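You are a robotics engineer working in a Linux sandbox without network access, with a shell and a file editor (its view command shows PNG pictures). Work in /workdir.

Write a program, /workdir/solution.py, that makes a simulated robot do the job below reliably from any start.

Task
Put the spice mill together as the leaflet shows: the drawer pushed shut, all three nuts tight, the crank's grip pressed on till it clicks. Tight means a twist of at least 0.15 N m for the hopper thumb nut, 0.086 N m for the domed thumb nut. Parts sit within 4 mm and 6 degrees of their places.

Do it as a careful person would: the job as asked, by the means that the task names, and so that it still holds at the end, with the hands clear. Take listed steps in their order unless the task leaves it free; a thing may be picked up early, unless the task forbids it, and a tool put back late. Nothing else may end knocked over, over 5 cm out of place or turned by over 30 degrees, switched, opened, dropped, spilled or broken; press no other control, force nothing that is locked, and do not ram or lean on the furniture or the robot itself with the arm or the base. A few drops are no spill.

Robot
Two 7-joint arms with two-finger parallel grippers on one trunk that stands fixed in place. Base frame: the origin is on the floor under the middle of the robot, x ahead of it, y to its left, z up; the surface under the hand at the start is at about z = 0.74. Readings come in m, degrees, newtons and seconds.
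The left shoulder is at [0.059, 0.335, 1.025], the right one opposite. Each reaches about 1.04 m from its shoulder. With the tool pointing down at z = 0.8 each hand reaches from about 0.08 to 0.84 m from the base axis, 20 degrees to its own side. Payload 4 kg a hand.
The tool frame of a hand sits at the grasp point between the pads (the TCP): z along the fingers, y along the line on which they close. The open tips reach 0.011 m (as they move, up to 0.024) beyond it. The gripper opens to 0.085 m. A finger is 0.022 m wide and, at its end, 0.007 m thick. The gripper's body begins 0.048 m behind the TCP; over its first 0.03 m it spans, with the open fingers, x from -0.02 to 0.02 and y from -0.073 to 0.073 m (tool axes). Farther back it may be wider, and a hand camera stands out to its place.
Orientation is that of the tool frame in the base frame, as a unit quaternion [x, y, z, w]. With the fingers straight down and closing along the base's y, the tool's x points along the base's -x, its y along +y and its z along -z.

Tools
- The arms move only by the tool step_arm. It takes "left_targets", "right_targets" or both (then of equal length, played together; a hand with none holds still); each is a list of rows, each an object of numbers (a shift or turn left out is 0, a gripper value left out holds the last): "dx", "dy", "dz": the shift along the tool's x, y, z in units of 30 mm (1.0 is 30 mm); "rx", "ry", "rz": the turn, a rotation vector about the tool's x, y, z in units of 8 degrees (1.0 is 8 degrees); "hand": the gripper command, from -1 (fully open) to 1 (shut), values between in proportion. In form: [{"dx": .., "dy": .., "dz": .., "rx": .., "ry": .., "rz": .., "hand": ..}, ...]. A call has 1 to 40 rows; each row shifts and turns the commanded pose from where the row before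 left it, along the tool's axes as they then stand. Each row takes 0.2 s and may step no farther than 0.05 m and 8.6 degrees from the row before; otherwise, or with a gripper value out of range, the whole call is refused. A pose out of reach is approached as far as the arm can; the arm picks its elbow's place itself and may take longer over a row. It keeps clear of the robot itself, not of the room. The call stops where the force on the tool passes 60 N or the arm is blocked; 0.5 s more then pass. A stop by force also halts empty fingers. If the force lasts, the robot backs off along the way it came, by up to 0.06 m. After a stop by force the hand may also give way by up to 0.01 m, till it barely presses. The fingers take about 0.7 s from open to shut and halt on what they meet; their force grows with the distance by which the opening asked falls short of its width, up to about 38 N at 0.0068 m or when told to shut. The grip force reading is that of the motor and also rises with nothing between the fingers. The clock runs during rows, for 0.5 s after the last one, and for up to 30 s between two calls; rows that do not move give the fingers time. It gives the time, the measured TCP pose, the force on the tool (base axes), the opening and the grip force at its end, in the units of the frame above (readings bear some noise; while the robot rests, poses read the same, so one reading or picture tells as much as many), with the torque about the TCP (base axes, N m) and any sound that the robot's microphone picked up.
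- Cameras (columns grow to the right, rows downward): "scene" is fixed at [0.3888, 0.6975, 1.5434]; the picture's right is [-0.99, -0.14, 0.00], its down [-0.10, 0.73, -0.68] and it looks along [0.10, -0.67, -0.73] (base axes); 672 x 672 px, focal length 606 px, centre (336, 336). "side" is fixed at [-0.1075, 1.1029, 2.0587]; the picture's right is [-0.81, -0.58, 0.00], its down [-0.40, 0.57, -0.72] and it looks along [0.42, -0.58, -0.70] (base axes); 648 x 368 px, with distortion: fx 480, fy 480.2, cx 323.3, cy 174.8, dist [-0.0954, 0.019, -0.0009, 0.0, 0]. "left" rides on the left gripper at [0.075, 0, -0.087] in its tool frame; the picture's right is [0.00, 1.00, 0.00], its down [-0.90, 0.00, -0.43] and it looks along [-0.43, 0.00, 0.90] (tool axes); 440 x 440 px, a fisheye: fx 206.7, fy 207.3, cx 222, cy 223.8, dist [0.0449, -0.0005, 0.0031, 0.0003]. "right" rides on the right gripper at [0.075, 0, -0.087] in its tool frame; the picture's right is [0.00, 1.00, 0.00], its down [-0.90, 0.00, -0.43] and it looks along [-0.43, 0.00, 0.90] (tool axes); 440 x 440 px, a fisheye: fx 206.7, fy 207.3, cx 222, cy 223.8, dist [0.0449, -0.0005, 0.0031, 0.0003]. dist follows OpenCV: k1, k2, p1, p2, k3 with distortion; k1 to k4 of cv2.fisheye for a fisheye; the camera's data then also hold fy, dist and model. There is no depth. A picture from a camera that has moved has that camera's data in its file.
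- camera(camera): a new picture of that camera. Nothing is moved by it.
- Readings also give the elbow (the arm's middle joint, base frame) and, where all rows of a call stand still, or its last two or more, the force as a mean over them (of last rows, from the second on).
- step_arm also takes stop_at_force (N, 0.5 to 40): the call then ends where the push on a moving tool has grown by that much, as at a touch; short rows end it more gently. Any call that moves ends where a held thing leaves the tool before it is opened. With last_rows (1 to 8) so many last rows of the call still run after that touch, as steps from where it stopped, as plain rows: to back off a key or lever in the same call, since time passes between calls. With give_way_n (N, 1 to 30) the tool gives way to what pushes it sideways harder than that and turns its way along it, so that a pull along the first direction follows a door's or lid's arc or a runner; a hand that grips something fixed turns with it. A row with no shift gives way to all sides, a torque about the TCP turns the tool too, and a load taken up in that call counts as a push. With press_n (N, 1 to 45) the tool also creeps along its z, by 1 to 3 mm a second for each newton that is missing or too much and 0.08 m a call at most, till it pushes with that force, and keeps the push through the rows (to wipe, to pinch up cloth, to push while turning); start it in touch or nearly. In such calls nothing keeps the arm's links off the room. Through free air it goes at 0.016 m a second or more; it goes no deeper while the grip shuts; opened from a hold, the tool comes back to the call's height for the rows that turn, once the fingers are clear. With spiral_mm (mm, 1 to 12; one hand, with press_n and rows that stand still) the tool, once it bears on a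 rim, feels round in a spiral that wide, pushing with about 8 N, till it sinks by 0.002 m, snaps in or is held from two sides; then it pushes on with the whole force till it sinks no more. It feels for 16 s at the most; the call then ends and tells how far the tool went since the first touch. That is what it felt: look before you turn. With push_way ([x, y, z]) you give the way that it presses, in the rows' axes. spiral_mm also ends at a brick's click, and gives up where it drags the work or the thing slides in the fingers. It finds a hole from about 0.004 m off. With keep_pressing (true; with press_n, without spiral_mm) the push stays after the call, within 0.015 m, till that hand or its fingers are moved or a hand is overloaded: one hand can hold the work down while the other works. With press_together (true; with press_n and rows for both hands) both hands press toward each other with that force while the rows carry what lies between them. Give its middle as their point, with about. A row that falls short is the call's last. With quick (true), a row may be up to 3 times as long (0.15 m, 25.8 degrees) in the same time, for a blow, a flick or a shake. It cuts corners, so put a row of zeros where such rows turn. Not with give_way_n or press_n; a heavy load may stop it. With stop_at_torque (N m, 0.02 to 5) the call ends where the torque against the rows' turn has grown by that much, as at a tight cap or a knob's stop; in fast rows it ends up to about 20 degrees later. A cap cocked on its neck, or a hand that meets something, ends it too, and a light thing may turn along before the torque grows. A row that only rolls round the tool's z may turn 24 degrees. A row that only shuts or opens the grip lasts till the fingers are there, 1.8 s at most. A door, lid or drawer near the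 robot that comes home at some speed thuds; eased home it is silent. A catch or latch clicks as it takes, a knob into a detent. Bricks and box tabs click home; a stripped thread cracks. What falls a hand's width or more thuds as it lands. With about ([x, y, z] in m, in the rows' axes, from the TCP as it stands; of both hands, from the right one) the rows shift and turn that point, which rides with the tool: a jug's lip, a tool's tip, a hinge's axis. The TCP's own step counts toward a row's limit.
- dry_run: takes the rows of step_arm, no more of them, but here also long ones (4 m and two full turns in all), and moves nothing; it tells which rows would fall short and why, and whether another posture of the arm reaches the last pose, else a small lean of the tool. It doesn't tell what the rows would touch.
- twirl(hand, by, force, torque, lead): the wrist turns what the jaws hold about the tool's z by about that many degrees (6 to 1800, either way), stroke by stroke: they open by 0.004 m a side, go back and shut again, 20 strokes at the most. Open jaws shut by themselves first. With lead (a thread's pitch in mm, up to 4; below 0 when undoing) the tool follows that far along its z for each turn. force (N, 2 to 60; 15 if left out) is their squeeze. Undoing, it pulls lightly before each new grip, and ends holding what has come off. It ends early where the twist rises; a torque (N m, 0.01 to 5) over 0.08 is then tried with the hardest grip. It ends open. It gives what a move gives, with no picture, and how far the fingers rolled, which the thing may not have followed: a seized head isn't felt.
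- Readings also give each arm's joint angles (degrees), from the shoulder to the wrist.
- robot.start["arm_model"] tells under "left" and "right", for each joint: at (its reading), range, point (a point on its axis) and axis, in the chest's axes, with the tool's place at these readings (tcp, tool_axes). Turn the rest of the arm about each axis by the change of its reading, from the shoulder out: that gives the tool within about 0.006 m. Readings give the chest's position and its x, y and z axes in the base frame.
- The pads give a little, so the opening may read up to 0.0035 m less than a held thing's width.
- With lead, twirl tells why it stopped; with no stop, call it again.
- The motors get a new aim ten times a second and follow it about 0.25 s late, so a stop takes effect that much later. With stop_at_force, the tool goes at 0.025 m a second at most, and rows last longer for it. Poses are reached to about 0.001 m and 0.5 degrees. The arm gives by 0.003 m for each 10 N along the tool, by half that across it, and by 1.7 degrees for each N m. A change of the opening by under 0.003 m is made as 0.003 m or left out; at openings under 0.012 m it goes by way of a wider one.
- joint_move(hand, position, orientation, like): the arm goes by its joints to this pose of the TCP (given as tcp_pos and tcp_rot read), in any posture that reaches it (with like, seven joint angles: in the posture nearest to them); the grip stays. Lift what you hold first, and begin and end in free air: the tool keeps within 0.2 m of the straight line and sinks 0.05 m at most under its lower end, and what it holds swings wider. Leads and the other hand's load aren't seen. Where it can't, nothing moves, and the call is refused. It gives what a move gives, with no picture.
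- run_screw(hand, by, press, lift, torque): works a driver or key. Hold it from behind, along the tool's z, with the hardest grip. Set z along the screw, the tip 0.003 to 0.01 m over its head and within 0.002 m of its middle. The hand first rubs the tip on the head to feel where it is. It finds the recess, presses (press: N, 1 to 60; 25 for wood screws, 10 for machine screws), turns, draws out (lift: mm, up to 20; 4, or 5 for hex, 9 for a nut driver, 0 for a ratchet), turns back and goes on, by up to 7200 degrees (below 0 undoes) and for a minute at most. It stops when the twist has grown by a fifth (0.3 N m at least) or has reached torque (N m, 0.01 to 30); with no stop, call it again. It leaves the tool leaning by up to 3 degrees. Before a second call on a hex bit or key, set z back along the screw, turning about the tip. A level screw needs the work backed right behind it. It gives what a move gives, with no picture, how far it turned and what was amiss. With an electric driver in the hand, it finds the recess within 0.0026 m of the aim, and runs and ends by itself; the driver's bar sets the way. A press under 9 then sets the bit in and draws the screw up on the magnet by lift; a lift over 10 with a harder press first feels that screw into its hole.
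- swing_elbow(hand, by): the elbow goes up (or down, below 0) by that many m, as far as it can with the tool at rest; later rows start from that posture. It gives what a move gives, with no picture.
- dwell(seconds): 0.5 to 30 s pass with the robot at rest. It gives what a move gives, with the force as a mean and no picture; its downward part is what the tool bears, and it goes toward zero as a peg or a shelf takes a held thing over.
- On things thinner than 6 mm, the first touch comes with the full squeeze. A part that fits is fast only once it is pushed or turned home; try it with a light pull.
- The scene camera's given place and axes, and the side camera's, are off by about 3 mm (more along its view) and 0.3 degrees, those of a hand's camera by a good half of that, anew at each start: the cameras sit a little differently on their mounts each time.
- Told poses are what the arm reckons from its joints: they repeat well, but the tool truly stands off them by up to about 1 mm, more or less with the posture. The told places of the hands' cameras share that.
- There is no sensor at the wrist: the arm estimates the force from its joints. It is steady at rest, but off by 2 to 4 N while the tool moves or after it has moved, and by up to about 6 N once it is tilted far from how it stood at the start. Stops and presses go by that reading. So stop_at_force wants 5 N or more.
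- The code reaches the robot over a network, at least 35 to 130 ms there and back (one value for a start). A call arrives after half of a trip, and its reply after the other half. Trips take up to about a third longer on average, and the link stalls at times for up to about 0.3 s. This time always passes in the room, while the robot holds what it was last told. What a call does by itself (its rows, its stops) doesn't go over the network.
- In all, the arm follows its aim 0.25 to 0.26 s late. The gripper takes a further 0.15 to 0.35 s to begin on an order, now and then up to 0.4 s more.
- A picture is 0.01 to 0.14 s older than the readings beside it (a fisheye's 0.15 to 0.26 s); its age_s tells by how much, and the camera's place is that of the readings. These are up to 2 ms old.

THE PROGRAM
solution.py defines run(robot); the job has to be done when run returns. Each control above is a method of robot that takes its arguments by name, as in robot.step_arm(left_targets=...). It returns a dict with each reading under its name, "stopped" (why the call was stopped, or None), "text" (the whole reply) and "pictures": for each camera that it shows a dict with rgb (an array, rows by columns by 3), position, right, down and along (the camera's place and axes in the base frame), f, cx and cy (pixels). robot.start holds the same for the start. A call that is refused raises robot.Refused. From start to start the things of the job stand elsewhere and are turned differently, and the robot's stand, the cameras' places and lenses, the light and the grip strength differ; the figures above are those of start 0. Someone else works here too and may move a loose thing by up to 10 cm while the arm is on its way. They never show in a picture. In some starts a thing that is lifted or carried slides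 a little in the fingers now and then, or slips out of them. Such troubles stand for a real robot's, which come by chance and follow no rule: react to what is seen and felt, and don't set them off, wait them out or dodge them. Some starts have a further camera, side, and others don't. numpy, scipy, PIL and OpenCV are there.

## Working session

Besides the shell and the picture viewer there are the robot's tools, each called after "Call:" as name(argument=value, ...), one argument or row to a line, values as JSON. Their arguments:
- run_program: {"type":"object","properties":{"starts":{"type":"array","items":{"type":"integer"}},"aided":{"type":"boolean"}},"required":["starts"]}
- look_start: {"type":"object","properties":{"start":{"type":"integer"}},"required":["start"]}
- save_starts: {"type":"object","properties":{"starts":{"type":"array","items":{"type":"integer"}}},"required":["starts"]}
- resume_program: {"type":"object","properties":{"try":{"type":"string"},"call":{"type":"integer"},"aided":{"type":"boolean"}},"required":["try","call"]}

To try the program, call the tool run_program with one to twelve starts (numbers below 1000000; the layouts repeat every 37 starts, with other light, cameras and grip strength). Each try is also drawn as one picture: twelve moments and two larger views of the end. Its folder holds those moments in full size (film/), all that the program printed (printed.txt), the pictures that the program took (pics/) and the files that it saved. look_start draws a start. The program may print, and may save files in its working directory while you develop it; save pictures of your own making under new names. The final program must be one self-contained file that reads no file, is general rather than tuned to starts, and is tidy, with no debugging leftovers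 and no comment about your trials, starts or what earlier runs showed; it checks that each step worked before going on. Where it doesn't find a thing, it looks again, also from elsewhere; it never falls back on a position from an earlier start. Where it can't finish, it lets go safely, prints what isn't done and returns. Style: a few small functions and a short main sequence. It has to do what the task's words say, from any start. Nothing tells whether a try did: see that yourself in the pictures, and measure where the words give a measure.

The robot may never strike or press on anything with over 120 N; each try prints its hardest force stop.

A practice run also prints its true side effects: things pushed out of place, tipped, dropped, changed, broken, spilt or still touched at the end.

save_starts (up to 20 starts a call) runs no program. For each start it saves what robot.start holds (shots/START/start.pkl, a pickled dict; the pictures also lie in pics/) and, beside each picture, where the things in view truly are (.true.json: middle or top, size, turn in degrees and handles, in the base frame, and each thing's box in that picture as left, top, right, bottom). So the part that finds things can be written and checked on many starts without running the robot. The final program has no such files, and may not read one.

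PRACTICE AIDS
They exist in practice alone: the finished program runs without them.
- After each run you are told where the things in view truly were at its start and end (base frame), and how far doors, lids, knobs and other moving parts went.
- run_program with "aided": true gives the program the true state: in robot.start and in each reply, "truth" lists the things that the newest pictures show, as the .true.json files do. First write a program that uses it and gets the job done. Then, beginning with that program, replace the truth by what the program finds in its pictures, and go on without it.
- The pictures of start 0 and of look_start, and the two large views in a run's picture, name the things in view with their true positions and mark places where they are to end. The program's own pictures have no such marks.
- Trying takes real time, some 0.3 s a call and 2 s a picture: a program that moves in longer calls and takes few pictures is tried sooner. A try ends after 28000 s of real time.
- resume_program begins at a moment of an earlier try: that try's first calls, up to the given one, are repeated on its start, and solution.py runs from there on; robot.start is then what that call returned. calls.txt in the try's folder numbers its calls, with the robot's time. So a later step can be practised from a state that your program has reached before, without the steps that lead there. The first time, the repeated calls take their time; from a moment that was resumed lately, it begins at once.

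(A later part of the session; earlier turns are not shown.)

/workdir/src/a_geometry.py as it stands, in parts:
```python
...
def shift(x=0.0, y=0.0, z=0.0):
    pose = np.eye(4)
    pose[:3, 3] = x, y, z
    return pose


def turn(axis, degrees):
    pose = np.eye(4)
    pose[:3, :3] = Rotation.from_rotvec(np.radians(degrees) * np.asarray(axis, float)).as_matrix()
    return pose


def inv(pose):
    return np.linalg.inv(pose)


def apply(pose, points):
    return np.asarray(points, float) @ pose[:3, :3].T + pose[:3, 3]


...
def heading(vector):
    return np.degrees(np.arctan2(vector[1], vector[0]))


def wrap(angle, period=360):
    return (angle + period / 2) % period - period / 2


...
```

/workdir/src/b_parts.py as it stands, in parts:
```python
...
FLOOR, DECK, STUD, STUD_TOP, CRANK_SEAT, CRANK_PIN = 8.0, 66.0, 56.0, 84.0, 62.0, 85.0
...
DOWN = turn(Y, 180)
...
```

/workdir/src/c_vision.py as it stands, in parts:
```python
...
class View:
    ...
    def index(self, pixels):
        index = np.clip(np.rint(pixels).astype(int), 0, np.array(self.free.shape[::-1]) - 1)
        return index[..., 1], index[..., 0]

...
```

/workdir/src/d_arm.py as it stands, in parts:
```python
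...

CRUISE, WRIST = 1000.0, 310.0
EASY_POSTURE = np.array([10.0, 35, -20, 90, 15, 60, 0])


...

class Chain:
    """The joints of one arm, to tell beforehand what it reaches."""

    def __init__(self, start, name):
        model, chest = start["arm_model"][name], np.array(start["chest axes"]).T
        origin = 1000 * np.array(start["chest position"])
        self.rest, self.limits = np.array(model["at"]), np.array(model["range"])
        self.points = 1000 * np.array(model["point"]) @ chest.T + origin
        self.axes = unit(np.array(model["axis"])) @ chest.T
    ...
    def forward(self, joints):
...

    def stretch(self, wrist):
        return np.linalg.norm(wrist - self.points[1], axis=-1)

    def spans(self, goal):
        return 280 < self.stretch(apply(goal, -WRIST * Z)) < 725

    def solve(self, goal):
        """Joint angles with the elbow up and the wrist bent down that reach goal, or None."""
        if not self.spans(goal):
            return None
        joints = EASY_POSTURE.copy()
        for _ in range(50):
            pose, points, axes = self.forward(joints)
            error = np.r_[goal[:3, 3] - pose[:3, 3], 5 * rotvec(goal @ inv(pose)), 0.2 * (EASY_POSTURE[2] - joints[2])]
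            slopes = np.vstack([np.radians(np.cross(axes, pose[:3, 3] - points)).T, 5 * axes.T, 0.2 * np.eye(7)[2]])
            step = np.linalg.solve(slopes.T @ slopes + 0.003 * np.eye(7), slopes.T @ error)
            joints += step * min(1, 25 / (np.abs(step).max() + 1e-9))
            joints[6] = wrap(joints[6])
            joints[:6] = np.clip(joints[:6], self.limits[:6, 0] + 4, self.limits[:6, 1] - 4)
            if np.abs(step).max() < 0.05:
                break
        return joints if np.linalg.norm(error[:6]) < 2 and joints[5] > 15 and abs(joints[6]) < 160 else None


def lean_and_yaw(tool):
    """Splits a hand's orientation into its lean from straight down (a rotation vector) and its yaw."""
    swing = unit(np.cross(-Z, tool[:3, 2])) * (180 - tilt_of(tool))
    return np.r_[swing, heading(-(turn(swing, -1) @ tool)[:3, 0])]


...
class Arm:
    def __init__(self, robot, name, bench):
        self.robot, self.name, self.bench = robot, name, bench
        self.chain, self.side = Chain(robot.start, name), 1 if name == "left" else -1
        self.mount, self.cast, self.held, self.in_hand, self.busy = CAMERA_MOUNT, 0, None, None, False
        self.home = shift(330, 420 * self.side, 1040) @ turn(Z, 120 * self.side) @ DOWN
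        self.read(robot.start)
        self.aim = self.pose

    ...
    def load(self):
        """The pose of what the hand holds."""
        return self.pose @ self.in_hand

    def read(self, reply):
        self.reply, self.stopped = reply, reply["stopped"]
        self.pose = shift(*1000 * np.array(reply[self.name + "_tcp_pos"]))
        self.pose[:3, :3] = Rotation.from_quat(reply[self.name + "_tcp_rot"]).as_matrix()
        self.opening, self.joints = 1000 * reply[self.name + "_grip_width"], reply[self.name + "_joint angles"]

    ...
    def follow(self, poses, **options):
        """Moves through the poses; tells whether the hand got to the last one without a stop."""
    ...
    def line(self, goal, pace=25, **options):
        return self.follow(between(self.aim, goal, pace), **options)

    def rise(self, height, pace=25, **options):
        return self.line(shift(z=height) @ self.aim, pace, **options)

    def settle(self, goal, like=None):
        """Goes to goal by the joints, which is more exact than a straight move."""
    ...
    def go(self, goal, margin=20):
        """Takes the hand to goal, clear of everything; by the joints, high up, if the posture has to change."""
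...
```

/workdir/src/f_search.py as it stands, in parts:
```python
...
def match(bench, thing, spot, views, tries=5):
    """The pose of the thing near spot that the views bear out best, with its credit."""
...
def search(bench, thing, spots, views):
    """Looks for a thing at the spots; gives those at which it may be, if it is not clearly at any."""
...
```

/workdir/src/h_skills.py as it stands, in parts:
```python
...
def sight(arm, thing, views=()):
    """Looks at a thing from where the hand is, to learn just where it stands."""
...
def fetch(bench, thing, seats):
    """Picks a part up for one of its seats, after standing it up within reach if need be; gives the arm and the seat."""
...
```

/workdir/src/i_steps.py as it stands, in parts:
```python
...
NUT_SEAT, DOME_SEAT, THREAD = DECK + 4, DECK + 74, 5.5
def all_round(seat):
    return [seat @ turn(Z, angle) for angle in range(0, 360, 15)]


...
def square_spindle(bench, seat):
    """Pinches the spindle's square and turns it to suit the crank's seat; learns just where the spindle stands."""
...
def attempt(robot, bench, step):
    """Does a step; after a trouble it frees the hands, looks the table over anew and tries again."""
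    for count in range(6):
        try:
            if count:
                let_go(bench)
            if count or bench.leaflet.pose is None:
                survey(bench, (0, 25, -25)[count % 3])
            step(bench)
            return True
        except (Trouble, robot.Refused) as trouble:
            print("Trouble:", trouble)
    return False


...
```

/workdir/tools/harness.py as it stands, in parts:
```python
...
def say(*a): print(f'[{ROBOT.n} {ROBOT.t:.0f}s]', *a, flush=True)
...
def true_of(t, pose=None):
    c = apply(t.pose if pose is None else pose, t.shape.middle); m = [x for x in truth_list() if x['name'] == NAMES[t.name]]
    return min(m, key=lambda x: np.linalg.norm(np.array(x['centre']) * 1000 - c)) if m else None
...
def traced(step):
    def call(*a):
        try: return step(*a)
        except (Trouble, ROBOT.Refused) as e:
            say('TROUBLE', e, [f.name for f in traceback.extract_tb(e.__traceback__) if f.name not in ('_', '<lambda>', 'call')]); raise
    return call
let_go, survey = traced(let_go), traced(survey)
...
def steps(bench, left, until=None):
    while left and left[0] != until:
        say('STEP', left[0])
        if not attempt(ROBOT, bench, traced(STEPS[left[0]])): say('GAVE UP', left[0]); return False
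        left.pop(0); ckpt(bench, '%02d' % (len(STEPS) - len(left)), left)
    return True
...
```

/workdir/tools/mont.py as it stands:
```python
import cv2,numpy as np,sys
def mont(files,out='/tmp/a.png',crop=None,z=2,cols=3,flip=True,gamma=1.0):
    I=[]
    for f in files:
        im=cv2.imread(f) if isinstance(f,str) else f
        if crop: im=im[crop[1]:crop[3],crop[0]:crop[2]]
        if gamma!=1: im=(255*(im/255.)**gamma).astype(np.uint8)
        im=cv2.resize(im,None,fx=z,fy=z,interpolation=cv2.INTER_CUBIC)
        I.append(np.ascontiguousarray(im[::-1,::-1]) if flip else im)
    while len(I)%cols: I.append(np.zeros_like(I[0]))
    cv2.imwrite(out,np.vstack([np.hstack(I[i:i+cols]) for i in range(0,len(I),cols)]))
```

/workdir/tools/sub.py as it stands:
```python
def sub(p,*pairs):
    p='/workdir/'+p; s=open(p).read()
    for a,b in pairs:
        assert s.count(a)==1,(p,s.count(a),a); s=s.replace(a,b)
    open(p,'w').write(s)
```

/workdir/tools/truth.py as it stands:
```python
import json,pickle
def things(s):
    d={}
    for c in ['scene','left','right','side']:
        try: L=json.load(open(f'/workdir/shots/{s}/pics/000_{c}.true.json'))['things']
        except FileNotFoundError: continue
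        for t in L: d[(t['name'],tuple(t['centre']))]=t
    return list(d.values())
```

```bash
cd /workdir; cat > tools/pecks.py <<'EOF'
import sys,re,glob
for d in sorted(glob.glob(f'/workdir/runs/{sys.argv[1]}_*')):
    log=open(d+'/log.txt').read().splitlines(); calls=open(d+'/calllog.txt').read().splitlines()
    st=[(int(c.split()[0]),float(re.search(r'p=\[\s*\S+\s+\S+\s+([\d.]+)',c).group(1))) for c in calls if "'stop_at_force': 5" in c]
    last=0; out=[]
    for l in log:
        m=re.match(r'\[(\d+) \d+s\] (pick|leave|TROUBLE the) (\w+)( nut)?',l)
        if not m: continue
        n=int(m.group(1))
        if m.group(2)!='pick' and ('leave' in l or 'go down' in l):
            z=[h for k,h in st if last<k<=n]
            out.append(f"{m.group(3)}:{len(z)}"+(f"({z[0]-z[-1]:.0f})" if len(z)>1 else '')+('!' if 'TROUBLE' in l else ''))
        last=n
    print(d.split('_')[-1],*out)
EOF
python3 tools/pecks.py 028; grep -h "\] left " runs/028*/log.txt | awk '{print $4,$5,$6,$7}' | sed 's/nut //; s/ err//' | awk '{a[$1]=a[$1]" "$3} END{for(k in a) print k,a[k]}'
```

```text
start1 ring:1 spindle:1 hopper:1 first:5(8) second:1 crank:14(0)! crank:1 domed:4(6) grip:4(11)
start2 ring:11(3) spindle:1 hopper:2(5) first:11(8) second:1 crank:1 domed:1 grip:2(10)
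start27 ring:1 spindle:1 hopper:4(22) first:5(8) second:1 crank:14(0)! crank:14(-0)! crank:14(-0)! crank:14(-0)! crank:14(0)! crank:5(11) domed:1
start3 ring:1 spindle:1 hopper:5(22) first:5(8) second:2(8) crank:1 domed:1 grip:1
start30 ring:1 spindle:1 hopper:6(22) first:1 second:1 crank:14(-1)! crank:4(12) domed:5(7) grip:1
start35 ring:2(5) spindle:1 hopper:1 first:12(8) second:1 crank:2(12) domed:1 grip:9(11)
start4 ring:5(6) spindle:1 hopper:2(27) first:12(8)
start5 ring:1 spindle:1 hopper:5(33) first:1 second:7(7) crank:15(13)! crank:1 domed:1
first  0.42 0.33 0.48 0.34 0.38 0.39 0.36 0.50
spindle  0.40 0.49 0.44 0.50 0.61 0.53 0.52 0.49
hopper  0.68 0.77 0.43 0.70 0.77 0.70 0.73 0.78
ring  0.76 0.71 0.60 0.69 0.68 0.60 0.68 0.64
second  0.59 0.59 0.64 0.41 0.41 0.71 0.49
crank  0.57 0.57 0.41 0.52 0.62 0.50 0.59
domed  0.45 0.54 0.48 0.53 0.59 0.69 0.36
grip  0.17 0.21 0.63 0.53 0.15
```

```bash
cd /workdir; sed -n '/^\[28[0-9] /,/^\[315 /p' runs/028_start30/log.txt | cut -c1-150 | tail -12; awk '$1>=303 && $1<=311' runs/028_start30/calllog.txt | cut -c1-220; echo; grep -B8 -m1 "TROUBLE the crank slipped" runs/028_start2/log.txt | cut -c1-140 | tail -5; awk '($1>=447 && $1<=451) || ($1>=519 && $1<=523)|| ($1>=666 && $1<=669)' runs/028_start2/calllog.txt | cut -c1-260
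```

```text
[749 1615s] confirm case 0.72 moved [ 3.1 -0.7 -0. ] 0.0 err [1.7 0.1 0.4] tilt 0 dyaw -0.2 
[751 1617s] in hand grip [ 0.  -0.   0.1] [0. 0. 0.] support 0.70 69 w 26.7 err [ 0.1  0.5 -0.9] tilt 0 yaw -109.0
[751 1617s] confirm case 0.72 moved [-0.3  0.4 -0. ] 0.0 err [1.4 0.6 0.4] tilt 0 dyaw -0.2 
[753 1621s] leave grip at [ 0.  -0.2 -1.3] yaw 0.2 tilt 0.1
[756 1624s] confirm case 0.72 moved [ 0.4 -0.4 -0. ] 0.1 err [1.8 0.2 0.4] tilt 0 dyaw -0.4 
[756 1624s] left grip credit 0.53 err [ 0.4 -0.4  2.2] tilt 1 yaw -108.0
[756 1624s] checkpoint 11
[756 1624s] STEP see that the drawer is still shut
[765 1641s] confirm case 0.73 moved [-2.6 -1.6 -0. ] 0.5 err [-0.8 -1.5  0.4] tilt 0 dyaw -0.8 
[765 1641s] drawer out -1 err [-1.  -1.1  0.1] tilt 0 dyaw -0.8
[765 1641s] checkpoint 12
[771 1653s] END
303 641.0 joint_move {'hand': 'right'} p=[ 380.5 -374.4  772.7] w=36.4 F=[-0.2, -0.4, 0.9] T=[0.16, -0.07, -0.04] j=[-10  32  -2 129   4  18  34]  
304 642.3 step_arm {'right_targets': 1} p=[ 380.2 -374.1  772.7] w=22.0 F=[0.0, 0.2, 0.9] T=[0.03, -0.07, -0.11] j=[-10  32  -2 130   4  18  34]  
306 644.3 step_arm {'right_targets': 4} p=[ 379.9 -373.9  788. ] w=22.0 F=[0.1, -0.4, -0.7] T=[0.08, -0.17, -0.24] j=[-10  30  -3 129   4  21  34]  
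308 dry 'every row is in reach'
309 652.8 step_arm {'right_targets': 33} p=[554.8 126.4 898. ] w=22.0 F=[1.2, -1.1, -0.2] T=[0.45, 0.03, -0.06] j=[42 59 -4 37  3 84 -2]  
310 653.6 joint_move {'hand': 'right'} p=[554.5 126.3 898.3] w=22.0 F=[0.8, -1.3, -0.1] T=[0.43, 0.03, -0.09] j=[42 59 -4 37  3 84 -2]  

[435 939s] pick crank right [521.4   6.9 752. ] yaw -79.5 tilt 0.0
[444 958s] confirm crank 0.82 moved [0.1 0.9 0. ] 0.1 err [ 0.2  0.3 -0.2] tilt 0 dyaw 0.4 
[446 960s] confirm crank 0.80 moved [-0.1  0.1  0. ] 0.0 err [ 0.1  0.4 -0.2] tilt 0 dyaw 0.4 
[450 964s] in hand crank [0.4 0.1 0. ] [-0.  0.  0.] support 0.68 240 w 22.0 err [ 0.1  0.1 -0.2] tilt 0 dyaw 0.4
[451 966s] TROUBLE the crank slipped out of the fingers ['fit_crank', 'mount', 'fetch', 'pick', 'rise', 'line', 'follow', 'check_load']
447 961.9 step_arm {'right_targets': 5, 'stop_at_force': 7} p=[521.5   7.5 778.2] w=36.1 F=[1.1, -0.2, 1.9] T=[0.08, 0.09, -0.11] j=[  37   51    1   78   -1   50 -115]  
448 962.7 joint_move {'hand': 'right'} p=[521.5   7.5 778.4] w=36.1 F=[1.0, -0.2, 1.8] T=[0.08, 0.08, -0.11] j=[  37   51    1   78   -1   50 -115]  
449 963.9 step_arm {'right_targets': 1} p=[521.4   7.8 777.9] w=22.0 F=[1.1, -0.1, 1.0] T=[0.12, 0.02, -0.14] j=[  37   52    1   78   -1   51 -115]  
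451 965.7 step_arm {'right_targets': 4} p=[521.2   7.8 793.1] w=0.0 F=[1.1, 0.8, -1.1] T=[0.05, 0.03, -0.11] j=[  37   50    1   78   -1   52 -115] stopped in row 4 (right hand): the held thing left the tool; the commanded pose is now the measured one 
520 1057.7 step_arm {'right_targets': 4} p=[521.7   7.4 792.8] w=22.0 F=[0.1, 0.7, -2.7] T=[-0.01, 0.01, -0.18] j=[  46   51   19   78  -18   54 -103]  
522 dry 'every row is in reach'
523 1061.0 step_arm {'right_targets': 23} p=[516.8  28.4 860.8] w=0.0 F=[1.8, 1.5, 0.3] T=[-0.17, 0.19, -0.17] j=[ 45  46  13  72 -11  63 -83] stopped in row 6 (right hand): the held thing left the tool; the commanded pose is now the measured one 
666 1258.0 step_arm {'right_targets': 4} p=[521.4   8.3 792.9] w=22.0 F=[2.0, 0.2, -1.7] T=[-0.07, 0.28, -0.14] j=[  36   50   -1   78    1   52 -117]  
668 dry 'every row is in reach'
669 1261.3 step_arm {'right_targets': 23} p=[518.1  24.1 858.8] w=0.0 F=[0.9, 0.8, 0.0] T=[-0.13, -0.01, -0.24] j=[ 35  46  -6  72   5  62 -99] stopped in row 5 (right hand): the held thing left the tool; the commanded pose is now the measured one 
```

```bash
cd /workdir; cat tools/plans.py; python3 - <<'EOF'
import pickle,numpy as np
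np.set_printoptions(precision=3,suppress=True,linewidth=200)
d=pickle.load(open('runs/028_start35/ck_01.pkl','rb'))['start']
for n in ('left','right'):
    m=d['arm_model'][n]
    for k in ('at','range','point','axis','tcp','tool_axes'): print(k,np.array(m[k]).tolist())
EOF
```

```text
import sys; sys.path.insert(0,'/workdir/tools')
from dev import *
def bench_of(n):
    d=pickle.load(open(f'/workdir/layouts/{n}.pkl','rb')); st=dict(d['info'],stopped=None)
    for h in ('left','right'): st.update({h+'_tcp_pos':[.4,0,1.1],h+'_tcp_rot':[0,1,0,0],h+'_grip_width':.085,h+'_joint angles':[0]*7})
    class R: start=st
    B=Bench(R)
    for k,p in d['poses'].items(): B.things[k].pose=p
    for t in [B.case]+B.parts:
        if tilt_of(t.pose)<(2 if t.period else 6): t.pose=B.resting(t,upright(t.pose))
    return B
def move(B,t):
    t0=time.process_time(); a,h,p,g=plan_move(B,t); B.put(t,g)
    print(f'  move {t.name} {a.name[0]} tilt {tilt_of(p):.0f}->{tilt_of(g):.0f} lean {180-tilt_of(p@h):.0f}/{180-tilt_of(g@h):.0f} to {g[:2,3].round()} {time.process_time()-t0:.0f}s',flush=True)
def fetch_(B,t,seats):
    for k in range(5):
        plan=tilt_of(t.pose)<2.5 and plan_mounting(B,t,[B.case.pose@s for s in seats])
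        if plan: t.seat=inv(B.case.pose)@plan[3]; t.pose=plan[3]; return
        move(B,t)
    raise Trouble('loop '+t.name)
if __name__=='__main__':
  for n in eval(sys.argv[1]):
    if not os.path.exists(f'/workdir/layouts/{n}.pkl'): continue
    B=bench_of(n); T=B.things; t0=time.process_time(); print('layout',n,'case',P(B.case.pose),flush=True)
    try:
        for _ in range(10):
            B.site,bl=plan_site(B)
            if bl: move(B,bl[0])
            elif B.site is B.case.pose: break
            else: print('  carry case to',P(B.site)); B.put(B.case,B.site)
        fetch_(B,T['drawer'],[shift(0,-130,FLOOR)]); T['drawer'].seat=SHUT; B.put(B.case,B.case.pose); B.site=None
        fetch_(B,T['ring'],all_round(shift(z=DECK))); fetch_(B,T['spindle'],all_round(shift(z=DECK))); fetch_(B,T['hopper'],[shift(z=DECK)@turn(Z,y) for y in (45,225)])
        for k,s in (('first nut',1),('second nut',-1)): fetch_(B,T[k],all_round(shift(s*STUD,s*STUD,75.5)))
        seat=min((shift(z=DECK+CRANK_SEAT)@turn(Z,yaw) for yaw in range(0,360,15)),key=lambda seat: plan_steadying(B,B.case.pose@seat)[0]+abs(wrap(heading(seat[:3,0])-45,90))/10)
        c,a,_=plan_steadying(B,B.case.pose@seat); print('  crank yaw',round(heading(seat[:3,0])),'base',round(heading((B.case.pose@seat)[:3,0])),round(c,2),a and a.name)
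        fetch_(B,T['crank'],[seat]); fetch_(B,T['domed nut'],all_round(shift(z=145))); fetch_(B,T['grip'],all_round(seat@shift(85,0,7)))
    except Trouble as e: print('  TROUBLE',e)
    print('  %.0fs'%(time.process_time()-t0),flush=True)
at [2.3, 19.3, -37.13, 74.32, 11.49, 90.1, 142.24]
range [[-175.0, 175.0], [-126.0, 126.0], [-175.0, 175.0], [2.0, 145.0], [-175.0, 175.0], [-117.0, 117.0], [-175.0, 175.0]]
point [[0.06, 0.33, -0.1284], [0.0602, 0.3354, 0.0], [0.1299, 0.339, 0.1986], [0.1956, 0.3312, 0.3984], [0.3564, 0.1985, 0.4], [0.44, 0.1334, 0.4001], [0.4398, 0.1332, 0.2326]]
axis [[0.0, 0.0, -1.0], [0.0401, 0.9992, 0.0], [0.3302, -0.0133, 0.9438], [0.6012, 0.7738, -0.1995], [0.7899, -0.6133, 0.0014], [0.6133, 0.7899, -0.0004], [-0.0006, 0.0, -1.0]]
tcp [0.4397, 0.1332, 0.0906]
tool_axes [[-1.0, 0.0012, 0.0006], [0.0012, 1.0, 0.0], [-0.0006, 0.0, -1.0]]
at [-28.54, 28.35, -60.02, 88.4, 25.06, 77.8, 146.08]
range [[-175.0, 175.0], [-126.0, 126.0], [-175.0, 175.0], [2.0, 145.0], [-175.0, 175.0], [-117.0, 117.0], [-175.0, 175.0]]
point [[0.06, -0.33, -0.1284], [0.0574, -0.3347, 0.0], [0.1421, -0.3881, 0.1852], [0.2271, -0.4307, 0.3729], [0.3935, -0.3121, 0.3312], [0.4794, -0.2543, 0.3087], [0.4794, -0.2547, 0.1412]]
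axis [[0.0, 0.0, 1.0], [0.4778, 0.8785, 0.0], [-0.4171, 0.2269, -0.8801], [-0.4309, 0.8032, 0.4113], [-0.8115, -0.5442, 0.2127], [-0.5575, 0.8302, -0.0029], [-0.0005, 0.0032, 1.0]]
tcp [0.4795, -0.2552, -0.0008]
tool_axes [[-1.0, 0.0006, -0.0005], [0.0006, 1.0, -0.0032], [0.0005, -0.0032, -1.0]]
```

```bash
cd /workdir; cat > /tmp/t.py <<'EOF'
import sys; sys.path.insert(0,'tools')
from dev import *
d=pickle.load(open('runs/028_start35/ck_01.pkl','rb'))['start']
def solve2(side, shoulder, goal, U=421, F=314.5):
    wrist = apply(goal, -WRIST * Z) - shoulder
    if not 280 < np.linalg.norm(wrist) < 725: return None
    elbow = np.degrees(np.arccos((wrist @ wrist - U ** 2 - F ** 2) / (2 * U * F)))
    forearm = turn(Z, -20*side) @ turn(Y, elbow)
    x, y, z = U * Z + F * forearm[:3, 2]
    out = np.sqrt(max(0, wrist[:2] @ wrist[:2] - y * y))
    yaw, pitch = heading(wrist) - heading((out, y)), heading((wrist[2], out)) - heading((z, x))
    rest = inv(turn(Z, yaw) @ turn(Y, pitch) @ forearm) @ goal
    a, b, c = Rotation.from_matrix(rest[:3, :3]).as_euler("ZYZ", degrees=True)
    return np.array([-side*yaw, pitch, -20, elbow, side*a, b, wrap(side*c+180)])
rng=np.random.default_rng(0)
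for n,s in (('left',1),('right',-1)):
    C=Chain(d,n); print(C.points[1], C.forward(np.zeros(7))[0].round(2)[:3])
    E=[]; t1=t2=0
    for k in range(300):
        g=shift(rng.uniform(250,800),rng.uniform(-400,400),rng.uniform(760,1000))@turn(Z,rng.uniform(0,360))@turn(Y,rng.uniform(0,50))@turn(Z,rng.uniform(0,360))@DOWN
        t=time.time(); a=C.solve(g); t1+=time.time()-t; t=time.time(); b=solve2(s,C.points[1],g); t2+=time.time()-t
        if a is not None: E.append(wrap(b-a))
    E=np.array(E); print(len(E),np.median(E,0),np.percentile(np.abs(E),95,axis=0),t1,t2)
EOF
OMP_NUM_THREADS=1 python3 /tmp/t.py; for s in 27 35 30 1 2; do python3 -c "
import pickle;d=pickle.load(open('runs/028_start$s/ck_01.pkl','rb'))['start'];print(d['chest position'],d['chest axes'][0],d['arm_model']['left']['point'][0])"; done
```

```text
[  60.17  335.42 1024.9 ] [[  -1.      0.      0.     59.93]
 [  -0.     -1.      0.    328.76]
 [   0.      0.      1.   2069.53]]
151 [ 0.57 -0.38 -0.    0.02 -0.22  0.3  -0.48] [1.1  0.8  0.01 1.13 0.93 0.87 1.12] 0.8415024280548096 0.07991504669189453
[  57.63 -334.68 1024.9 ] [[  -1.      0.      0.     60.22]
 [  -0.     -1.     -0.   -328.74]
 [   0.     -0.      1.   2069.55]]
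159 [ 0.53 -0.15 -0.   -0.4  -0.19  0.47 -0.3 ] [0.96 0.52 0.01 1.69 0.8  1.12 0.98] 0.5147671699523926 0.05518293380737305
[0.0, -0.0001, 1.0247] [1.0, 0.0, 0.0] [0.06, 0.33, -0.1284]
[0.0001, -0.0, 1.0249] [1.0, 0.0004, 0.0] [0.06, 0.33, -0.1284]
[0.0001, -0.0001, 1.0248] [1.0, 0.0004, 0.0] [0.06, 0.33, -0.1284]
[0.0001, 0.0, 1.0248] [1.0, 0.0004, 0.0] [0.06, 0.33, -0.1284]
[0.0001, 0.0, 1.0249] [1.0, 0.0004, 0.0] [0.06, 0.33, -0.1284]
```

```bash
cd /workdir; cat > /tmp/e.py <<'EOF'
from sub import sub
import re
s=open('src/d_arm.py').read()
a=s.index('class Chain:'); b=s.index('def lean_and_yaw')
s=s[:a]+s[b:]
open('src/d_arm.py','w').write(s)
sub('src/d_arm.py',
('''CRUISE, WRIST = 1000.0, 310.0
EASY_POSTURE = np.array([10.0, 35, -20, 90, 15, 60, 0])
''','''CRUISE, UPPER_ARM, FOREARM, WRIST, SWIVEL = 1000.0, 421.0, 314.5, 310.0, -20.0
'''),
('''        self.chain, self.side = Chain(robot.start, name), 1 if name == "left" else -1
''','''        self.side = 1 if name == "left" else -1
        self.shoulder = 1000 * np.array(robot.start["chest position"]) + (59, 335 * self.side, 0)
'''),
('''    def read(self, reply):
''','''    def stretch(self, wrist):
        return np.linalg.norm(wrist - self.shoulder, axis=-1)

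    def spans(self, goal):
        return 280 < self.stretch(apply(goal, -WRIST * Z)) < 725

    def solve(self, goal):
        """Joint angles with the elbow up and the wrist bent down that about reach goal, or None."""
        if not self.spans(goal):
            return None
        wrist = apply(goal, -WRIST * Z) - self.shoulder
        elbow = np.degrees(np.arccos((wrist @ wrist - UPPER_ARM ** 2 - FOREARM ** 2) / (2 * UPPER_ARM * FOREARM)))
        forearm = turn(Z, SWIVEL * self.side) @ turn(Y, elbow)
        x, y, z = UPPER_ARM * Z + FOREARM * forearm[:3, 2]
        out = np.sqrt(max(0, wrist[:2] @ wrist[:2] - y ** 2))
        yaw, pitch = heading(wrist) - heading((out, y)), heading((wrist[2], out)) - heading((z, x))
        hand = inv(turn(Z, yaw) @ turn(Y, pitch) @ forearm) @ goal @ turn(Z, 180)
        twist, bend, roll = Rotation.from_matrix(hand[:3, :3]).as_euler("ZYZ", degrees=True)
        joints = np.array([-self.side * yaw, pitch, SWIVEL, elbow, self.side * twist, bend, self.side * roll])
        return joints if abs(twist) < 120 and 15 < bend < 112 and abs(roll) < 160 else None

    def read(self, reply):
'''))
import glob
for f in glob.glob('src/*.py')+['tools/plans.py']:
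    s=open(f).read(); open(f,'w').write(s.replace('.chain.','.'))
EOF
PYTHONPATH=tools python3 /tmp/e.py; grep -n "chain" src/*.py tools/harness.py; sed -n '/STEP press the grip/,/^\[684/p' runs/028_start5/log.txt | grep -v "confirm\|in hand" | cut -c1-200;  awk '$1>=678 && $1<=684' runs/028_start5/calllog.txt | cut -c1-330
```

```text
[663 1493s] STEP press the grip on
[669 1505s] reseat crank [ -1.8  -0.2 128. ] yaw -132.1 tilt 0.0 support 0.71 306 err [-0.6 -0.5 -0.2] tilt 0 dyaw -0.2
[669 1505s] plan_move grip left from [ 510.8 -102.5  761.2] yaw 11.0 tilt 79.1 to 10 to [470.8  93.5 761.2] yaw -140.0 tilt 80.0 to -140 leans 61 60 10s
[669 1505s] pick grip left [ 510.8 -102.5  761.2] yaw 11.0 tilt 79.1 to 10
[684 1544s] TROUBLE it found no way there; nothing moved ['fit_grip', 'mount', 'fetch', 'set_aside', 'put_down', 'go', 'settle', '_answer']
678 1533.1 joint_move {'hand': 'left'} p=[ 514.4 -103.1  776.7] w=41.3 F=[-0.8, 0.5, -2.4] T=[-0.11, -0.2, 0.21] j=[  98   77   52   91   31   24 -119]  
679 1534.5 step_arm {'left_targets': 1} p=[ 514.3 -103.1  776.5] w=26.9 F=[-1.0, 0.9, -3.3] T=[-0.09, -0.3, 0.15] j=[  98   77   52   91   31   25 -120]  
681 1536.4 step_arm {'left_targets': 4} p=[ 514.3 -103.   791.4] w=26.9 F=[0.1, -0.5, -2.5] T=[-0.05, -0.21, 0.2] j=[  98   75   52   92   31   25 -118]  
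683 1544.1 step_arm {'left_targets': 9} p=[ 514.1 -103.3 1000.3] w=26.9 F=[0.7, 0.5, -3.3] T=[-0.11, -0.23, 0.15] j=[  93   46   42   90   48   44 -109]  
684 joint_move REFUSED it found no way there; nothing moved
```

```bash
cd /workdir; cat > exp/ins.py <<'EOF'
def trials(arm, seat, start, offsets):
    case = arm.bench.case; name = arm.held.name
    def over(x, y, z): return case.pose @ shift(x, y, z) @ seat @ inv(arm.in_hand)
    def at(): return (inv(case.pose @ seat) @ arm.load)[:3, 3]
    arm.go(over(0, 0, start + 30), 12); sight(arm, case)
    for k, off in enumerate(offsets):
        for method in ('spiral', 'star', 'peck'):
            arm.line(over(0, 0, start + 5), 10); sight(arm, case); sight(arm, case)
            c0 = case.pose; arm.settle(over(*off, start + 3)); t0 = ROBOT.t; n = 0
            arm.line(over(*off, -2), 2, stop_at_force=5); z0 = at()[2]
            if z0 < 2.5: say('RES', name, method, 'direct', at())
            else:
                for rnd in range(2):
                    z1 = at()[2]
                    if method == 'spiral':
                        arm.follow([arm.aim] * 3, press_n=8, spiral_mm=3); n += 1
                        say('   ', (arm.stopped or '')[:200], [l for l in arm.reply['text'].splitlines() if not re.match('left|right|chest|time', l)][-1:], at())
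                    elif method == 'star':
                        for a in (45, 225, 135, 315, 0, 180, 90, 270, 22, 202, 112, 292):
                            d = apply(seat @ turn(Z, a), 3 * X) - seat[:3, 3]; n += 1
                            arm.line(over(off[0] + d[0], off[1] + d[1], z1 - 1.7), 1.0)
                            if at()[2] < z1 - 1.1: break
                        arm.line(over(*off, z1 - 1.7), 1.0)
                    else:
                        for j in range(1, 40):
                            r, a = 0.3 * np.sqrt(j), 2.4 * j; p = off[0] + r * np.cos(a), off[1] + r * np.sin(a); n += 1
                            arm.follow([shift(z=1.5) @ arm.aim, over(*p, z1 + 1.5), over(*p, z1 + 1.5)])
                            if arm.line(over(*p, z1 - 4), 2, stop_at_force=5): break
                    arm.line(shift(z=-2 - at()[2]) @ arm.aim, 2, stop_at_force=5)
                    if at()[2] < 2.5 or at()[2] > z1 - 4: break
                say('RES', name, method, 'OK' if at()[2] < 2.5 else 'FAIL', 'z0 %.1f' % z0, at(), 'n', n, '%.0fs' % (ROBOT.t - t0), 'case', (true_of(case) or {}).get('centre'))
            arm.rise(start + 5 - at()[2], 5)
def main(bench, left):
    T = bench.things
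    attempt(ROBOT, bench, traced(place_case)); bench.site = None
    left[:] = left[3:]
    steps(bench, left, 'tighten the first hopper nut')
    def nut(bench):
        arm, seat = fetch(bench, T['first nut'], all_round(shift(STUD, STUD, NUT_SEAT + THREAD)))
        trials(arm, seat, 8.5, [(0, 0), (1.2, 0.6), (-1, -1)]); let_go(bench)
    def crank(bench):
        seat = shift(z=DECK + CRANK_SEAT) @ turn(Z, 45)
        square_spindle(bench, seat)
        arm, seat = fetch(bench, T['crank'], [shift(*T['spindle'].seat[:2, 3]) @ seat])
        trials(arm, seat, 23, [(0.3, 0.4), (-0.7, 0), (0, -0.7), (0.6, -0.3)]); let_go(bench)
    attempt(ROBOT, bench, traced(nut)); attempt(ROBOT, bench, traced(crank))
EOF
sed -i 's/for count in range(6):/for count in range(3):/' src/i_steps.py; ./b ins; sed -i 's/for count in range(3):\(\s*\)$/for count in range(3):/' src/i_steps.py; grep -n "for count in range" src/i_steps.py; grep -h heard runs/028*/calllog.txt | grep -o "('heard.*" | sort | uniq -c; (OMP_NUM_THREADS=1 nohup python3 tools/plans.py "range(37)" > /tmp/p1 2>&1 &)
```

```text
1741 lines
263:    for count in range(3):
```

Call:
run_program(
  starts=[27,35,64,72],
  aided=true,
)

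```text
start 27: the program ran to its end; ended at 833 s after 586 calls; force stops 0; side effects: none; picture: runs/030_start27/film.png
truly, at the start (base frame, m): mill case middle [0.523, -0.019, 0.794], turned -91.0 degrees; mill drawer middle [0.498, 0.271, 0.774], turned -177.0 degrees; grinding ring middle [0.625, 0.145, 0.76], turned -179.0 degrees; mill spindle middle [0.509, 0.113, 0.795], turned -50.0 degrees; hopper middle [0.576, -0.21, 0.779], turned -91.0 degrees; mill crank middle [0.407, -0.185, 0.77], turned -91.0 degrees; hopper thumb nut middle [0.681, -0.225, 0.748], turned -2.0 degrees; hopper thumb nut middle [0.651, -0.107, 0.76], turned 159.0 degrees; domed thumb nut middle [0.344, -0.267, 0.762], turned -105.0 degrees; crank grip middle [0.47, -0.133, 0.765], turned -21.0 degrees; grey work board middle [0.488, -0.019, 0.75], turned -91.0 degrees; leaflet middle [0.811, 0.095, 0.873], turned -90.0 degrees
truly, at the end (base frame, m): mill case middle [0.534, -0.028, 0.794], turned -94.0 degrees; mill drawer middle [0.498, 0.271, 0.774], turned -177.0 degrees; grinding ring middle [0.533, -0.028, 0.826], turned 162.0 degrees; mill spindle middle [0.534, -0.029, 0.861], turned -49.0 degrees; hopper middle [0.534, -0.029, 0.845], turned -49.0 degrees; mill crank middle [0.391, 0.03, 0.762], turned -60.0 degrees; hopper thumb nut middle [0.681, -0.225, 0.748], turned -2.0 degrees; hopper thumb nut middle [0.391, -0.054, 0.76], turned 175.0 degrees; domed thumb nut middle [0.344, -0.267, 0.762], turned -105.0 degrees; crank grip middle [0.471, -0.131, 0.764], turned 14.0 degrees; grey work board middle [0.489, -0.019, 0.75], turned -91.0 degrees; leaflet middle [0.811, 0.095, 0.873], turned -90.0 degrees

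start 35: the program ran to its end; ended at 1031 s after 706 calls; force stops 0; side effects: none; picture: runs/030_start35/film.png
truly, at the start (base frame, m): mill case middle [0.474, -0.006, 0.794], turned -87.0 degrees; mill drawer middle [0.344, 0.167, 0.774], turned 33.0 degrees; grinding ring middle [0.54, 0.309, 0.756], turned 105.0 degrees; mill spindle middle [0.476, 0.134, 0.795], turned 99.0 degrees; hopper middle [0.54, -0.193, 0.779], turned -87.0 degrees; mill crank middle [0.369, -0.18, 0.77], turned -87.0 degrees; hopper thumb nut middle [0.324, -0.225, 0.76], turned 41.0 degrees; hopper thumb nut middle [0.38, -0.353, 0.748], turned -160.0 degrees; domed thumb nut middle [0.441, -0.297, 0.762], turned 103.0 degrees; crank grip middle [0.626, -0.031, 0.752], turned 12.0 degrees; leaflet middle [0.766, -0.142, 0.873], turned -87.0 degrees; grey work board middle [0.439, -0.008, 0.75], turned -87.0 degrees
truly, at the end (base frame, m): mill case middle [0.487, -0.007, 0.794], turned -87.0 degrees; mill drawer middle [0.344, 0.167, 0.774], turned 33.0 degrees; grinding ring middle [0.486, -0.007, 0.826], turned 32.0 degrees; mill spindle middle [0.487, -0.007, 0.861], turned 47.0 degrees; hopper middle [0.488, -0.007, 0.845], turned -42.0 degrees; mill crank middle [0.342, -0.011, 0.762], turned -60.0 degrees; hopper thumb nut middle [0.545, -0.059, 0.837], turned 33.0 degrees; hopper thumb nut middle [0.38, -0.353, 0.748], turned -160.0 degrees; domed thumb nut middle [0.441, -0.297, 0.762], turned 103.0 degrees; crank grip middle [0.626, -0.031, 0.752], turned 12.0 degrees; grey work board middle [0.439, -0.008, 0.75], turned -87.0 degrees

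start 64: the program ran to its end; ended at 1114 s after 761 calls; force stops 0; side effects: none; picture: runs/030_start64/film.png
truly, at the start (base frame, m): mill case middle [0.523, -0.019, 0.794], turned -91.0 degrees; mill drawer middle [0.498, 0.271, 0.774], turned -177.0 degrees; grinding ring middle [0.625, 0.145, 0.76], turned -179.0 degrees; mill spindle middle [0.509, 0.113, 0.795], turned -50.0 degrees; hopper middle [0.576, -0.21, 0.779], turned -91.0 degrees; mill crank middle [0.407, -0.185, 0.77], turned -91.0 degrees; hopper thumb nut middle [0.681, -0.225, 0.748], turned -2.0 degrees; hopper thumb nut middle [0.651, -0.107, 0.76], turned 159.0 degrees; domed thumb nut middle [0.344, -0.267, 0.762], turned -105.0 degrees; crank grip middle [0.47, -0.133, 0.765], turned -21.0 degrees; grey work board middle [0.488, -0.019, 0.75], turned -91.0 degrees
truly, at the end (base frame, m): mill case middle [0.526, -0.028, 0.794], turned -95.0 degrees; mill drawer middle [0.498, 0.271, 0.774], turned -177.0 degrees; grinding ring middle [0.526, -0.029, 0.826], turned 160.0 degrees; mill spindle middle [0.526, -0.029, 0.861], turned -51.0 degrees; hopper middle [0.526, -0.028, 0.845], turned -50.0 degrees; mill crank middle [0.519, 0.126, 0.762], turned -81.0 degrees; hopper thumb nut middle [0.681, -0.225, 0.748], turned -2.0 degrees; hopper thumb nut middle [0.376, -0.054, 0.76], turned 175.0 degrees; domed thumb nut middle [0.344, -0.267, 0.762], turned -105.0 degrees; crank grip middle [0.471, -0.131, 0.764], turned 14.0 degrees; grey work board middle [0.489, -0.019, 0.75], turned -91.0 degrees; leaflet middle [0.811, 0.095, 0.873], turned -90.0 degrees

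start 72: the program ran to its end; ended at 982 s after 690 calls; force stops 0; side effects: none; picture: runs/030_start72/film.png
truly, at the start (base frame, m): mill case middle [0.474, -0.006, 0.794], turned -87.0 degrees; mill drawer middle [0.344, 0.167, 0.774], turned 33.0 degrees; grinding ring middle [0.54, 0.309, 0.756], turned 105.0 degrees; mill spindle middle [0.476, 0.134, 0.795], turned 99.0 degrees; hopper middle [0.54, -0.193, 0.779], turned -87.0 degrees; mill crank middle [0.369, -0.18, 0.77], turned -87.0 degrees; hopper thumb nut middle [0.324, -0.225, 0.76], turned 41.0 degrees; hopper thumb nut middle [0.38, -0.353, 0.748], turned -160.0 degrees; domed thumb nut middle [0.441, -0.297, 0.762], turned 103.0 degrees; crank grip middle [0.626, -0.031, 0.752], turned 12.0 degrees; grey work board middle [0.439, -0.008, 0.75], turned -87.0 degrees; leaflet middle [0.766, -0.142, 0.873], turned -87.0 degrees
truly, at the end (base frame, m): mill case middle [0.485, -0.009, 0.794], turned -86.0 degrees; mill drawer middle [0.344, 0.167, 0.774], turned 33.0 degrees; grinding ring middle [0.484, -0.009, 0.826], turned 18.0 degrees; mill spindle middle [0.485, -0.009, 0.861], turned 47.0 degrees; hopper middle [0.485, -0.009, 0.845], turned -41.0 degrees; mill crank middle [0.34, -0.011, 0.762], turned -60.0 degrees; hopper thumb nut middle [0.324, -0.225, 0.76], turned 41.0 degrees; hopper thumb nut middle [0.544, -0.06, 0.837], turned -147.0 degrees; domed thumb nut middle [0.441, -0.297, 0.762], turned 103.0 degrees; crank grip middle [0.626, -0.031, 0.752], turned 12.0 degrees; grey work board middle [0.439, -0.008, 0.75], turned -87.0 degrees
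```

```bash
cd /workdir; sed -i 's/for count in range(3):/for count in range(8):/' src/i_steps.py; for s in 27 35 64 72; do echo "== $s"; grep -E "RES|TROUBLE|CRASH" runs/030_start$s/log.txt | cut -d' ' -f3- | sed 's/RES //; s/first nut/nut/; s/case \[.*//' | cut -c1-70 | paste - - - | tr -s ' ' | cut -c1-200; done; grep -h '\]     ' runs/030*/log.txt | cut -d' ' -f3- | sed 's/[0-9.]\+/N/g' | cut -c1-200 | sed 's/\[ *-*N.*//' | sort | uniq -c
```

```text
== 27
nut spiral OK z0 8.1 [ 1.9 -2.5 -0.9] n 1 8s 	nut star OK z0 8.0 [ 0. -0.7 -0.1] n 4 12s 	nut peck OK z0 8.0 [ 0.8 -0.9 0. ] n 10 28s 
nut spiral OK z0 7.7 [ 2.4 -0.2 -1.2] n 1 11s 	nut star FAIL z0 8.0 [1.9 0.1 7.9] n 12 23s 	nut peck FAIL z0 8.2 [2.2 1.2 8.1] n 39 102s 
nut spiral OK z0 7.2 [-4. -3.8 -2. ] n 1 20s 	nut star direct [-0.1 -1.3 0.6]	nut peck direct [ 0.1 -1.1 0.7]
crank spiral OK z0 11.0 [-1.2 -0.7 -0.7] n 1 12s 	crank star OK z0 10.8 [ 0.4 0. -0.5] n 3 10s 	crank peck OK z0 11.0 [-0.6 -0.7 -0.6] n 10 30s 
crank spiral OK z0 10.8 [ 0.1 0.2 -0.7] n 1 7s 	crank star OK z0 10.6 [ 0. 0.3 -0.6] n 4 12s 	crank peck OK z0 10.9 [-0.8 -0. -0.8] n 5 17s 
crank spiral OK z0 10.7 [ 0.8 1. -0.1] n 1 10s 	crank star OK z0 11.2 [-0.2 -0.6 -0.4] n 4 12s 	crank peck direct [-0.2 -0.4 -0.5]
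crank spiral OK z0 10.7 [ 0.1 -0.4 -0.7] n 1 12s 	crank star OK z0 23.1 [ 0. -0.5 -0.7] n 5 16s 	crank peck FAIL z0 10.5 [ 0.3 -1.3 10.7] n 10 29s 
== 35
nut spiral OK z0 8.6 [-0.2 -2.9 0.3] n 1 8s 	nut star OK z0 8.4 [ 0.7 -1. 0.5] n 4 11s 	nut peck OK z0 8.3 [ 0.8 -1. 0.3] n 10 29s 
nut spiral OK z0 8.5 [-0.1 -2.5 0.4] n 1 8s 	nut star FAIL z0 8.3 [1.7 1. 8.5] n 12 25s 	nut peck FAIL z0 8.2 [2.6 1. 8.4] n 39 104s 
nut spiral OK z0 8.2 [ 1.1 -1.2 0.3] n 1 6s 	nut star direct [ 0.3 -1.6 0.6]	nut peck direct [-0.1 -0.9 0.5]
TROUBLE the nut slipped out of the fingers ['let_go', 'rise', 'line', 	TROUBLE the nut slipped out of the fingers ['nut', 'let_go', 'rise', '	TROUBLE it found no way there; nothing moved ['survey', 'p
TROUBLE the nut was not found ['nut', 'fetch']	crank spiral FAIL z0 11.1 [ 2.4 1.9 11.6] n 1 21s 	crank star OK z0 11.8 [0.4 0.5 0.3] n 1 7s 
crank peck direct [ 0.7 0.1 -0.1]	crank spiral OK z0 11.2 [-0.6 -1. -0.2] n 1 11s 	crank star FAIL z0 11.1 [-0.6 -0.4 11.3] n 12 26s 
crank peck OK z0 10.9 [-0.2 -0.1 -0.4] n 13 38s 	crank spiral direct [-0.2 -0.2 -0.1]	crank star direct [-0.5 -0.5 -0.3]
crank peck FAIL z0 11.3 [-0.4 -0.8 11.4] n 4 14s 	crank spiral OK z0 11.1 [1.5 0.8 0.4] n 1 10s 	crank star OK z0 11.6 [ 0.5 -0.8 -0.2] n 1 8s 
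crank peck OK z0 11.3 [-0.1 0. -0.3] n 4 14s 		
== 64
TROUBLE the hopper slipped out of the fingers ['mount', 'lower', 'go',	nut spiral OK z0 8.0 [ 3.8 5.7 -0.8] n 1 9s 	nut star OK z0 8.7 [-0.5 -0.8 0.6] n 12 25s 
nut peck OK z0 8.4 [ 0.2 -1.1 0.6] n 7 21s 	nut spiral OK z0 8.5 [ 1.2 -4.3 0.1] n 1 11s 	nut star FAIL z0 8.4 [0.8 2.4 8.4] n 12 25s 
nut peck OK z0 8.2 [ 1.9 -0.5 0.3] n 28 76s 	nut spiral OK z0 8.0 [ 3.5 -1.7 -0.1] n 1 7s 	nut star OK z0 8.4 [ 0.9 -1.5 0.2] n 4 12s 
nut peck OK z0 8.1 [ 0.8 -1. 0.2] n 5 16s 	crank spiral OK z0 11.7 [1.9 1. 1.3] n 1 13s 	crank star direct [ 0.7 -0.9 0.3]
crank peck FAIL z0 12.0 [ 0.9 -0.4 12.1] n 18 52s 	crank spiral OK z0 24.5 [ 0.7 -1.3 0.1] n 2 18s 	crank star FAIL z0 11.7 [-0.4 0.1 11.7] n 12 26s 
crank peck OK z0 11.6 [ 0.6 -0.3 0.7] n 21 60s 	crank spiral OK z0 11.8 [-0.1 -2.3 0.3] n 1 12s 	crank star OK z0 11.6 [-0.1 -1. 0.3] n 4 12s 
crank peck FAIL z0 11.6 [ 0.2 -2.3 11.9] n 39 109s 	crank spiral FAIL z0 11.8 [-0.4 1.3 12.2] n 1 21s 	crank star OK z0 12.0 [-0.2 -1.1 0.3] n 2 10s 
crank peck OK z0 11.8 [ 0.9 -1.1 0.3] n 16 48s 		
== 72
nut spiral OK z0 8.9 [ 3.6 -0.4 0.8] n 1 7s 	nut star OK z0 8.9 [-0.4 -0.3 0.9] n 4 12s 	nut peck OK z0 8.9 [ 1.3 -0.5 0.9] n 10 28s 
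nut spiral OK z0 8.9 [ 1.2 -1.5 0.6] n 1 17s 	nut star direct [-0.2 2.2 1.4]	nut peck direct [0.5 2.4 1.4]
nut spiral direct [-0.1 -0.7 1.1]	nut star direct [-0.4 -1.3 1.4]	nut peck direct [-0.2 -0.8 1.3]
TROUBLE the nut slipped out of the fingers ['let_go', 'rise', 'line', 	TROUBLE the nut slipped out of the fingers ['nut', 'let_go', 'rise', '	TROUBLE it found no way there; nothing moved ['survey', 'p
TROUBLE the nut was not found ['nut', 'fetch']	crank spiral OK z0 11.5 [0.3 0.7 0.2] n 1 9s 	crank star OK z0 11.3 [ 0. 0.4 -0.2] n 2 9s 
crank peck OK z0 11.3 [ 0.6 0.5 -0. ] n 6 19s 	crank spiral OK z0 11.5 [2.2 1.6 0.2] n 1 22s 	crank star OK z0 11.5 [-0.7 0.7 0.1] n 2 9s 
crank peck OK z0 11.5 [0.3 0.5 0. ] n 16 47s 	crank spiral OK z0 11.5 [ 2. 1.4 -0.1] n 1 10s 	crank star OK z0 11.5 [-0.6 -0.5 0.3] n 2 9s 
crank peck direct [ 0.1 -0. 0.2]	crank spiral OK z0 11.2 [1.3 1.2 0.1] n 1 13s 	crank star FAIL z0 24.8 [-0.2 -0.7 11.3] n 13 30s 
crank peck OK z0 11.5 [-0.3 -0.2 0. ] n 17 49s 		
      3      ['the left tool went since the first touch: 
      1      ['the right tool went since the first touch: 
     13     stopped in row N (left hand): it sank and bears again, or is held from two sides; the commanded pose is now the measured one ['stopped in row N (left hand): it sank and bears again, or is held fro
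     10     stopped in row N (right hand): it sank and bears again, or is held from two sides; the commanded pose is now the measured one ['stopped in row N (right hand): it sank and bears again, or is held f
```

```bash
cd /workdir; cat > tools/twirls.py <<'EOF'
import sys,re,glob
for d in sorted(glob.glob(f'/workdir/runs/{sys.argv[1]}_*')):
    out=[];last=-9
    for c in open(d+'/calllog.txt'):
        if ' twirl ' in c:
            n=int(c.split()[0]); r=re.search(r"rolled', ([-\d.]+)",c)
            out.append(('| ' if n>last+3 else '')+(r.group(1)[:-2] if r else '?')+('T' if 'torque asked' in c else 'r' if 'twist' in c else '')+(' heard' if 'heard' in c else '')); last=n
    print(d.split('_')[-1],*out)
EOF
python3 tools/twirls.py 028; grep -h "no way there" runs/030_start35/log.txt | cut -c1-200; grep -B3 REFUSED runs/030_start35/calllog.txt | cut -c1-250; grep -c . /tmp/p1; grep -B6 TROUBLE /tmp/p1 | grep -E "layout|TROUBLE" | cut -c1-100
```

```text
start1 | 720 720 687T 2T | 720 720 682T 2T | 720 720 720 38T 12T 2T
start2 | 720 720 688T 2T | 720 720 682T 2T | 720 720 720 38T 2T
start27 | 720 720 684T 31T | 720 720 720 2T 2T | 720 720 720 38T 12T 3T
start3 | 720 720 693T 2T | 720 720 687T 2T | 720 720 720 38T 2T
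start30 | 720 720 687T 1T | 720 720 687T 1T | 720 720 720 38T 3T
start35 | 720 720 687T 1T | 720 720 681T 1T | 720 720 720 37T 2T
start4 | 720 720 640 71T 2T
start5 | 720 720 683T 1T | 720 720 700T 1T | 720 720 720 38T 2T
[444 632s] TROUBLE it found no way there; nothing moved ['survey', 'peek_round', 'peek', 'go', 'settle', '_answer']
Trouble: it found no way there; nothing moved
441 631.4 step_arm {'left_targets': 1} p=[ 330.   420.1 1040.2] w=85.2 F=[1.0, 0.9, 1.9] T=[-0.05, 0.13, 0.12] j=[-22  -2  -3 110   0  72  79]  
442 dry 'left hand would fall short: row 35, 36, 37, 38, 39 (row 35: the arm would meet the other arm; short by 0.004 m and 0.0 degrees; no clear posture reaches the last pose from here)'
443 632.4 step_arm {'left_targets': 1} p=[ 330.1  420.1 1033.2] w=85.2 F=[1.0, 1.3, 4.2] T=[-0.12, 0.09, 0.27] j=[-21  -2  -3 111   0  71  79]  
444 joint_move REFUSED it found no way there; nothing moved
276
layout 0 case [665.39 124.43 752.  ] yaw 75.9 tilt 0.0
  TROUBLE there is no way to take hold of the crank
layout 4 case [558.36   0.04 752.  ] yaw -91.1 tilt 0.0
  TROUBLE there is no way to take hold of the grip
layout 8 case [557.13  76.6  752.  ] yaw -88.8 tilt 0.0
  TROUBLE there is no way to take hold of the grip
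  TROUBLE loop drawer
layout 14 case [459.66 121.47 752.  ] yaw 169.3 tilt 0.0
  TROUBLE there is no way to take hold of the grip
layout 15 case [604.31 106.14 752.  ] yaw -94.1 tilt 0.0
  TROUBLE there is no way to take hold of the crank
layout 16 case [735.27 134.5  752.  ] yaw -84.3 tilt 0.0
  TROUBLE there is no room for the case
  TROUBLE loop drawer
```

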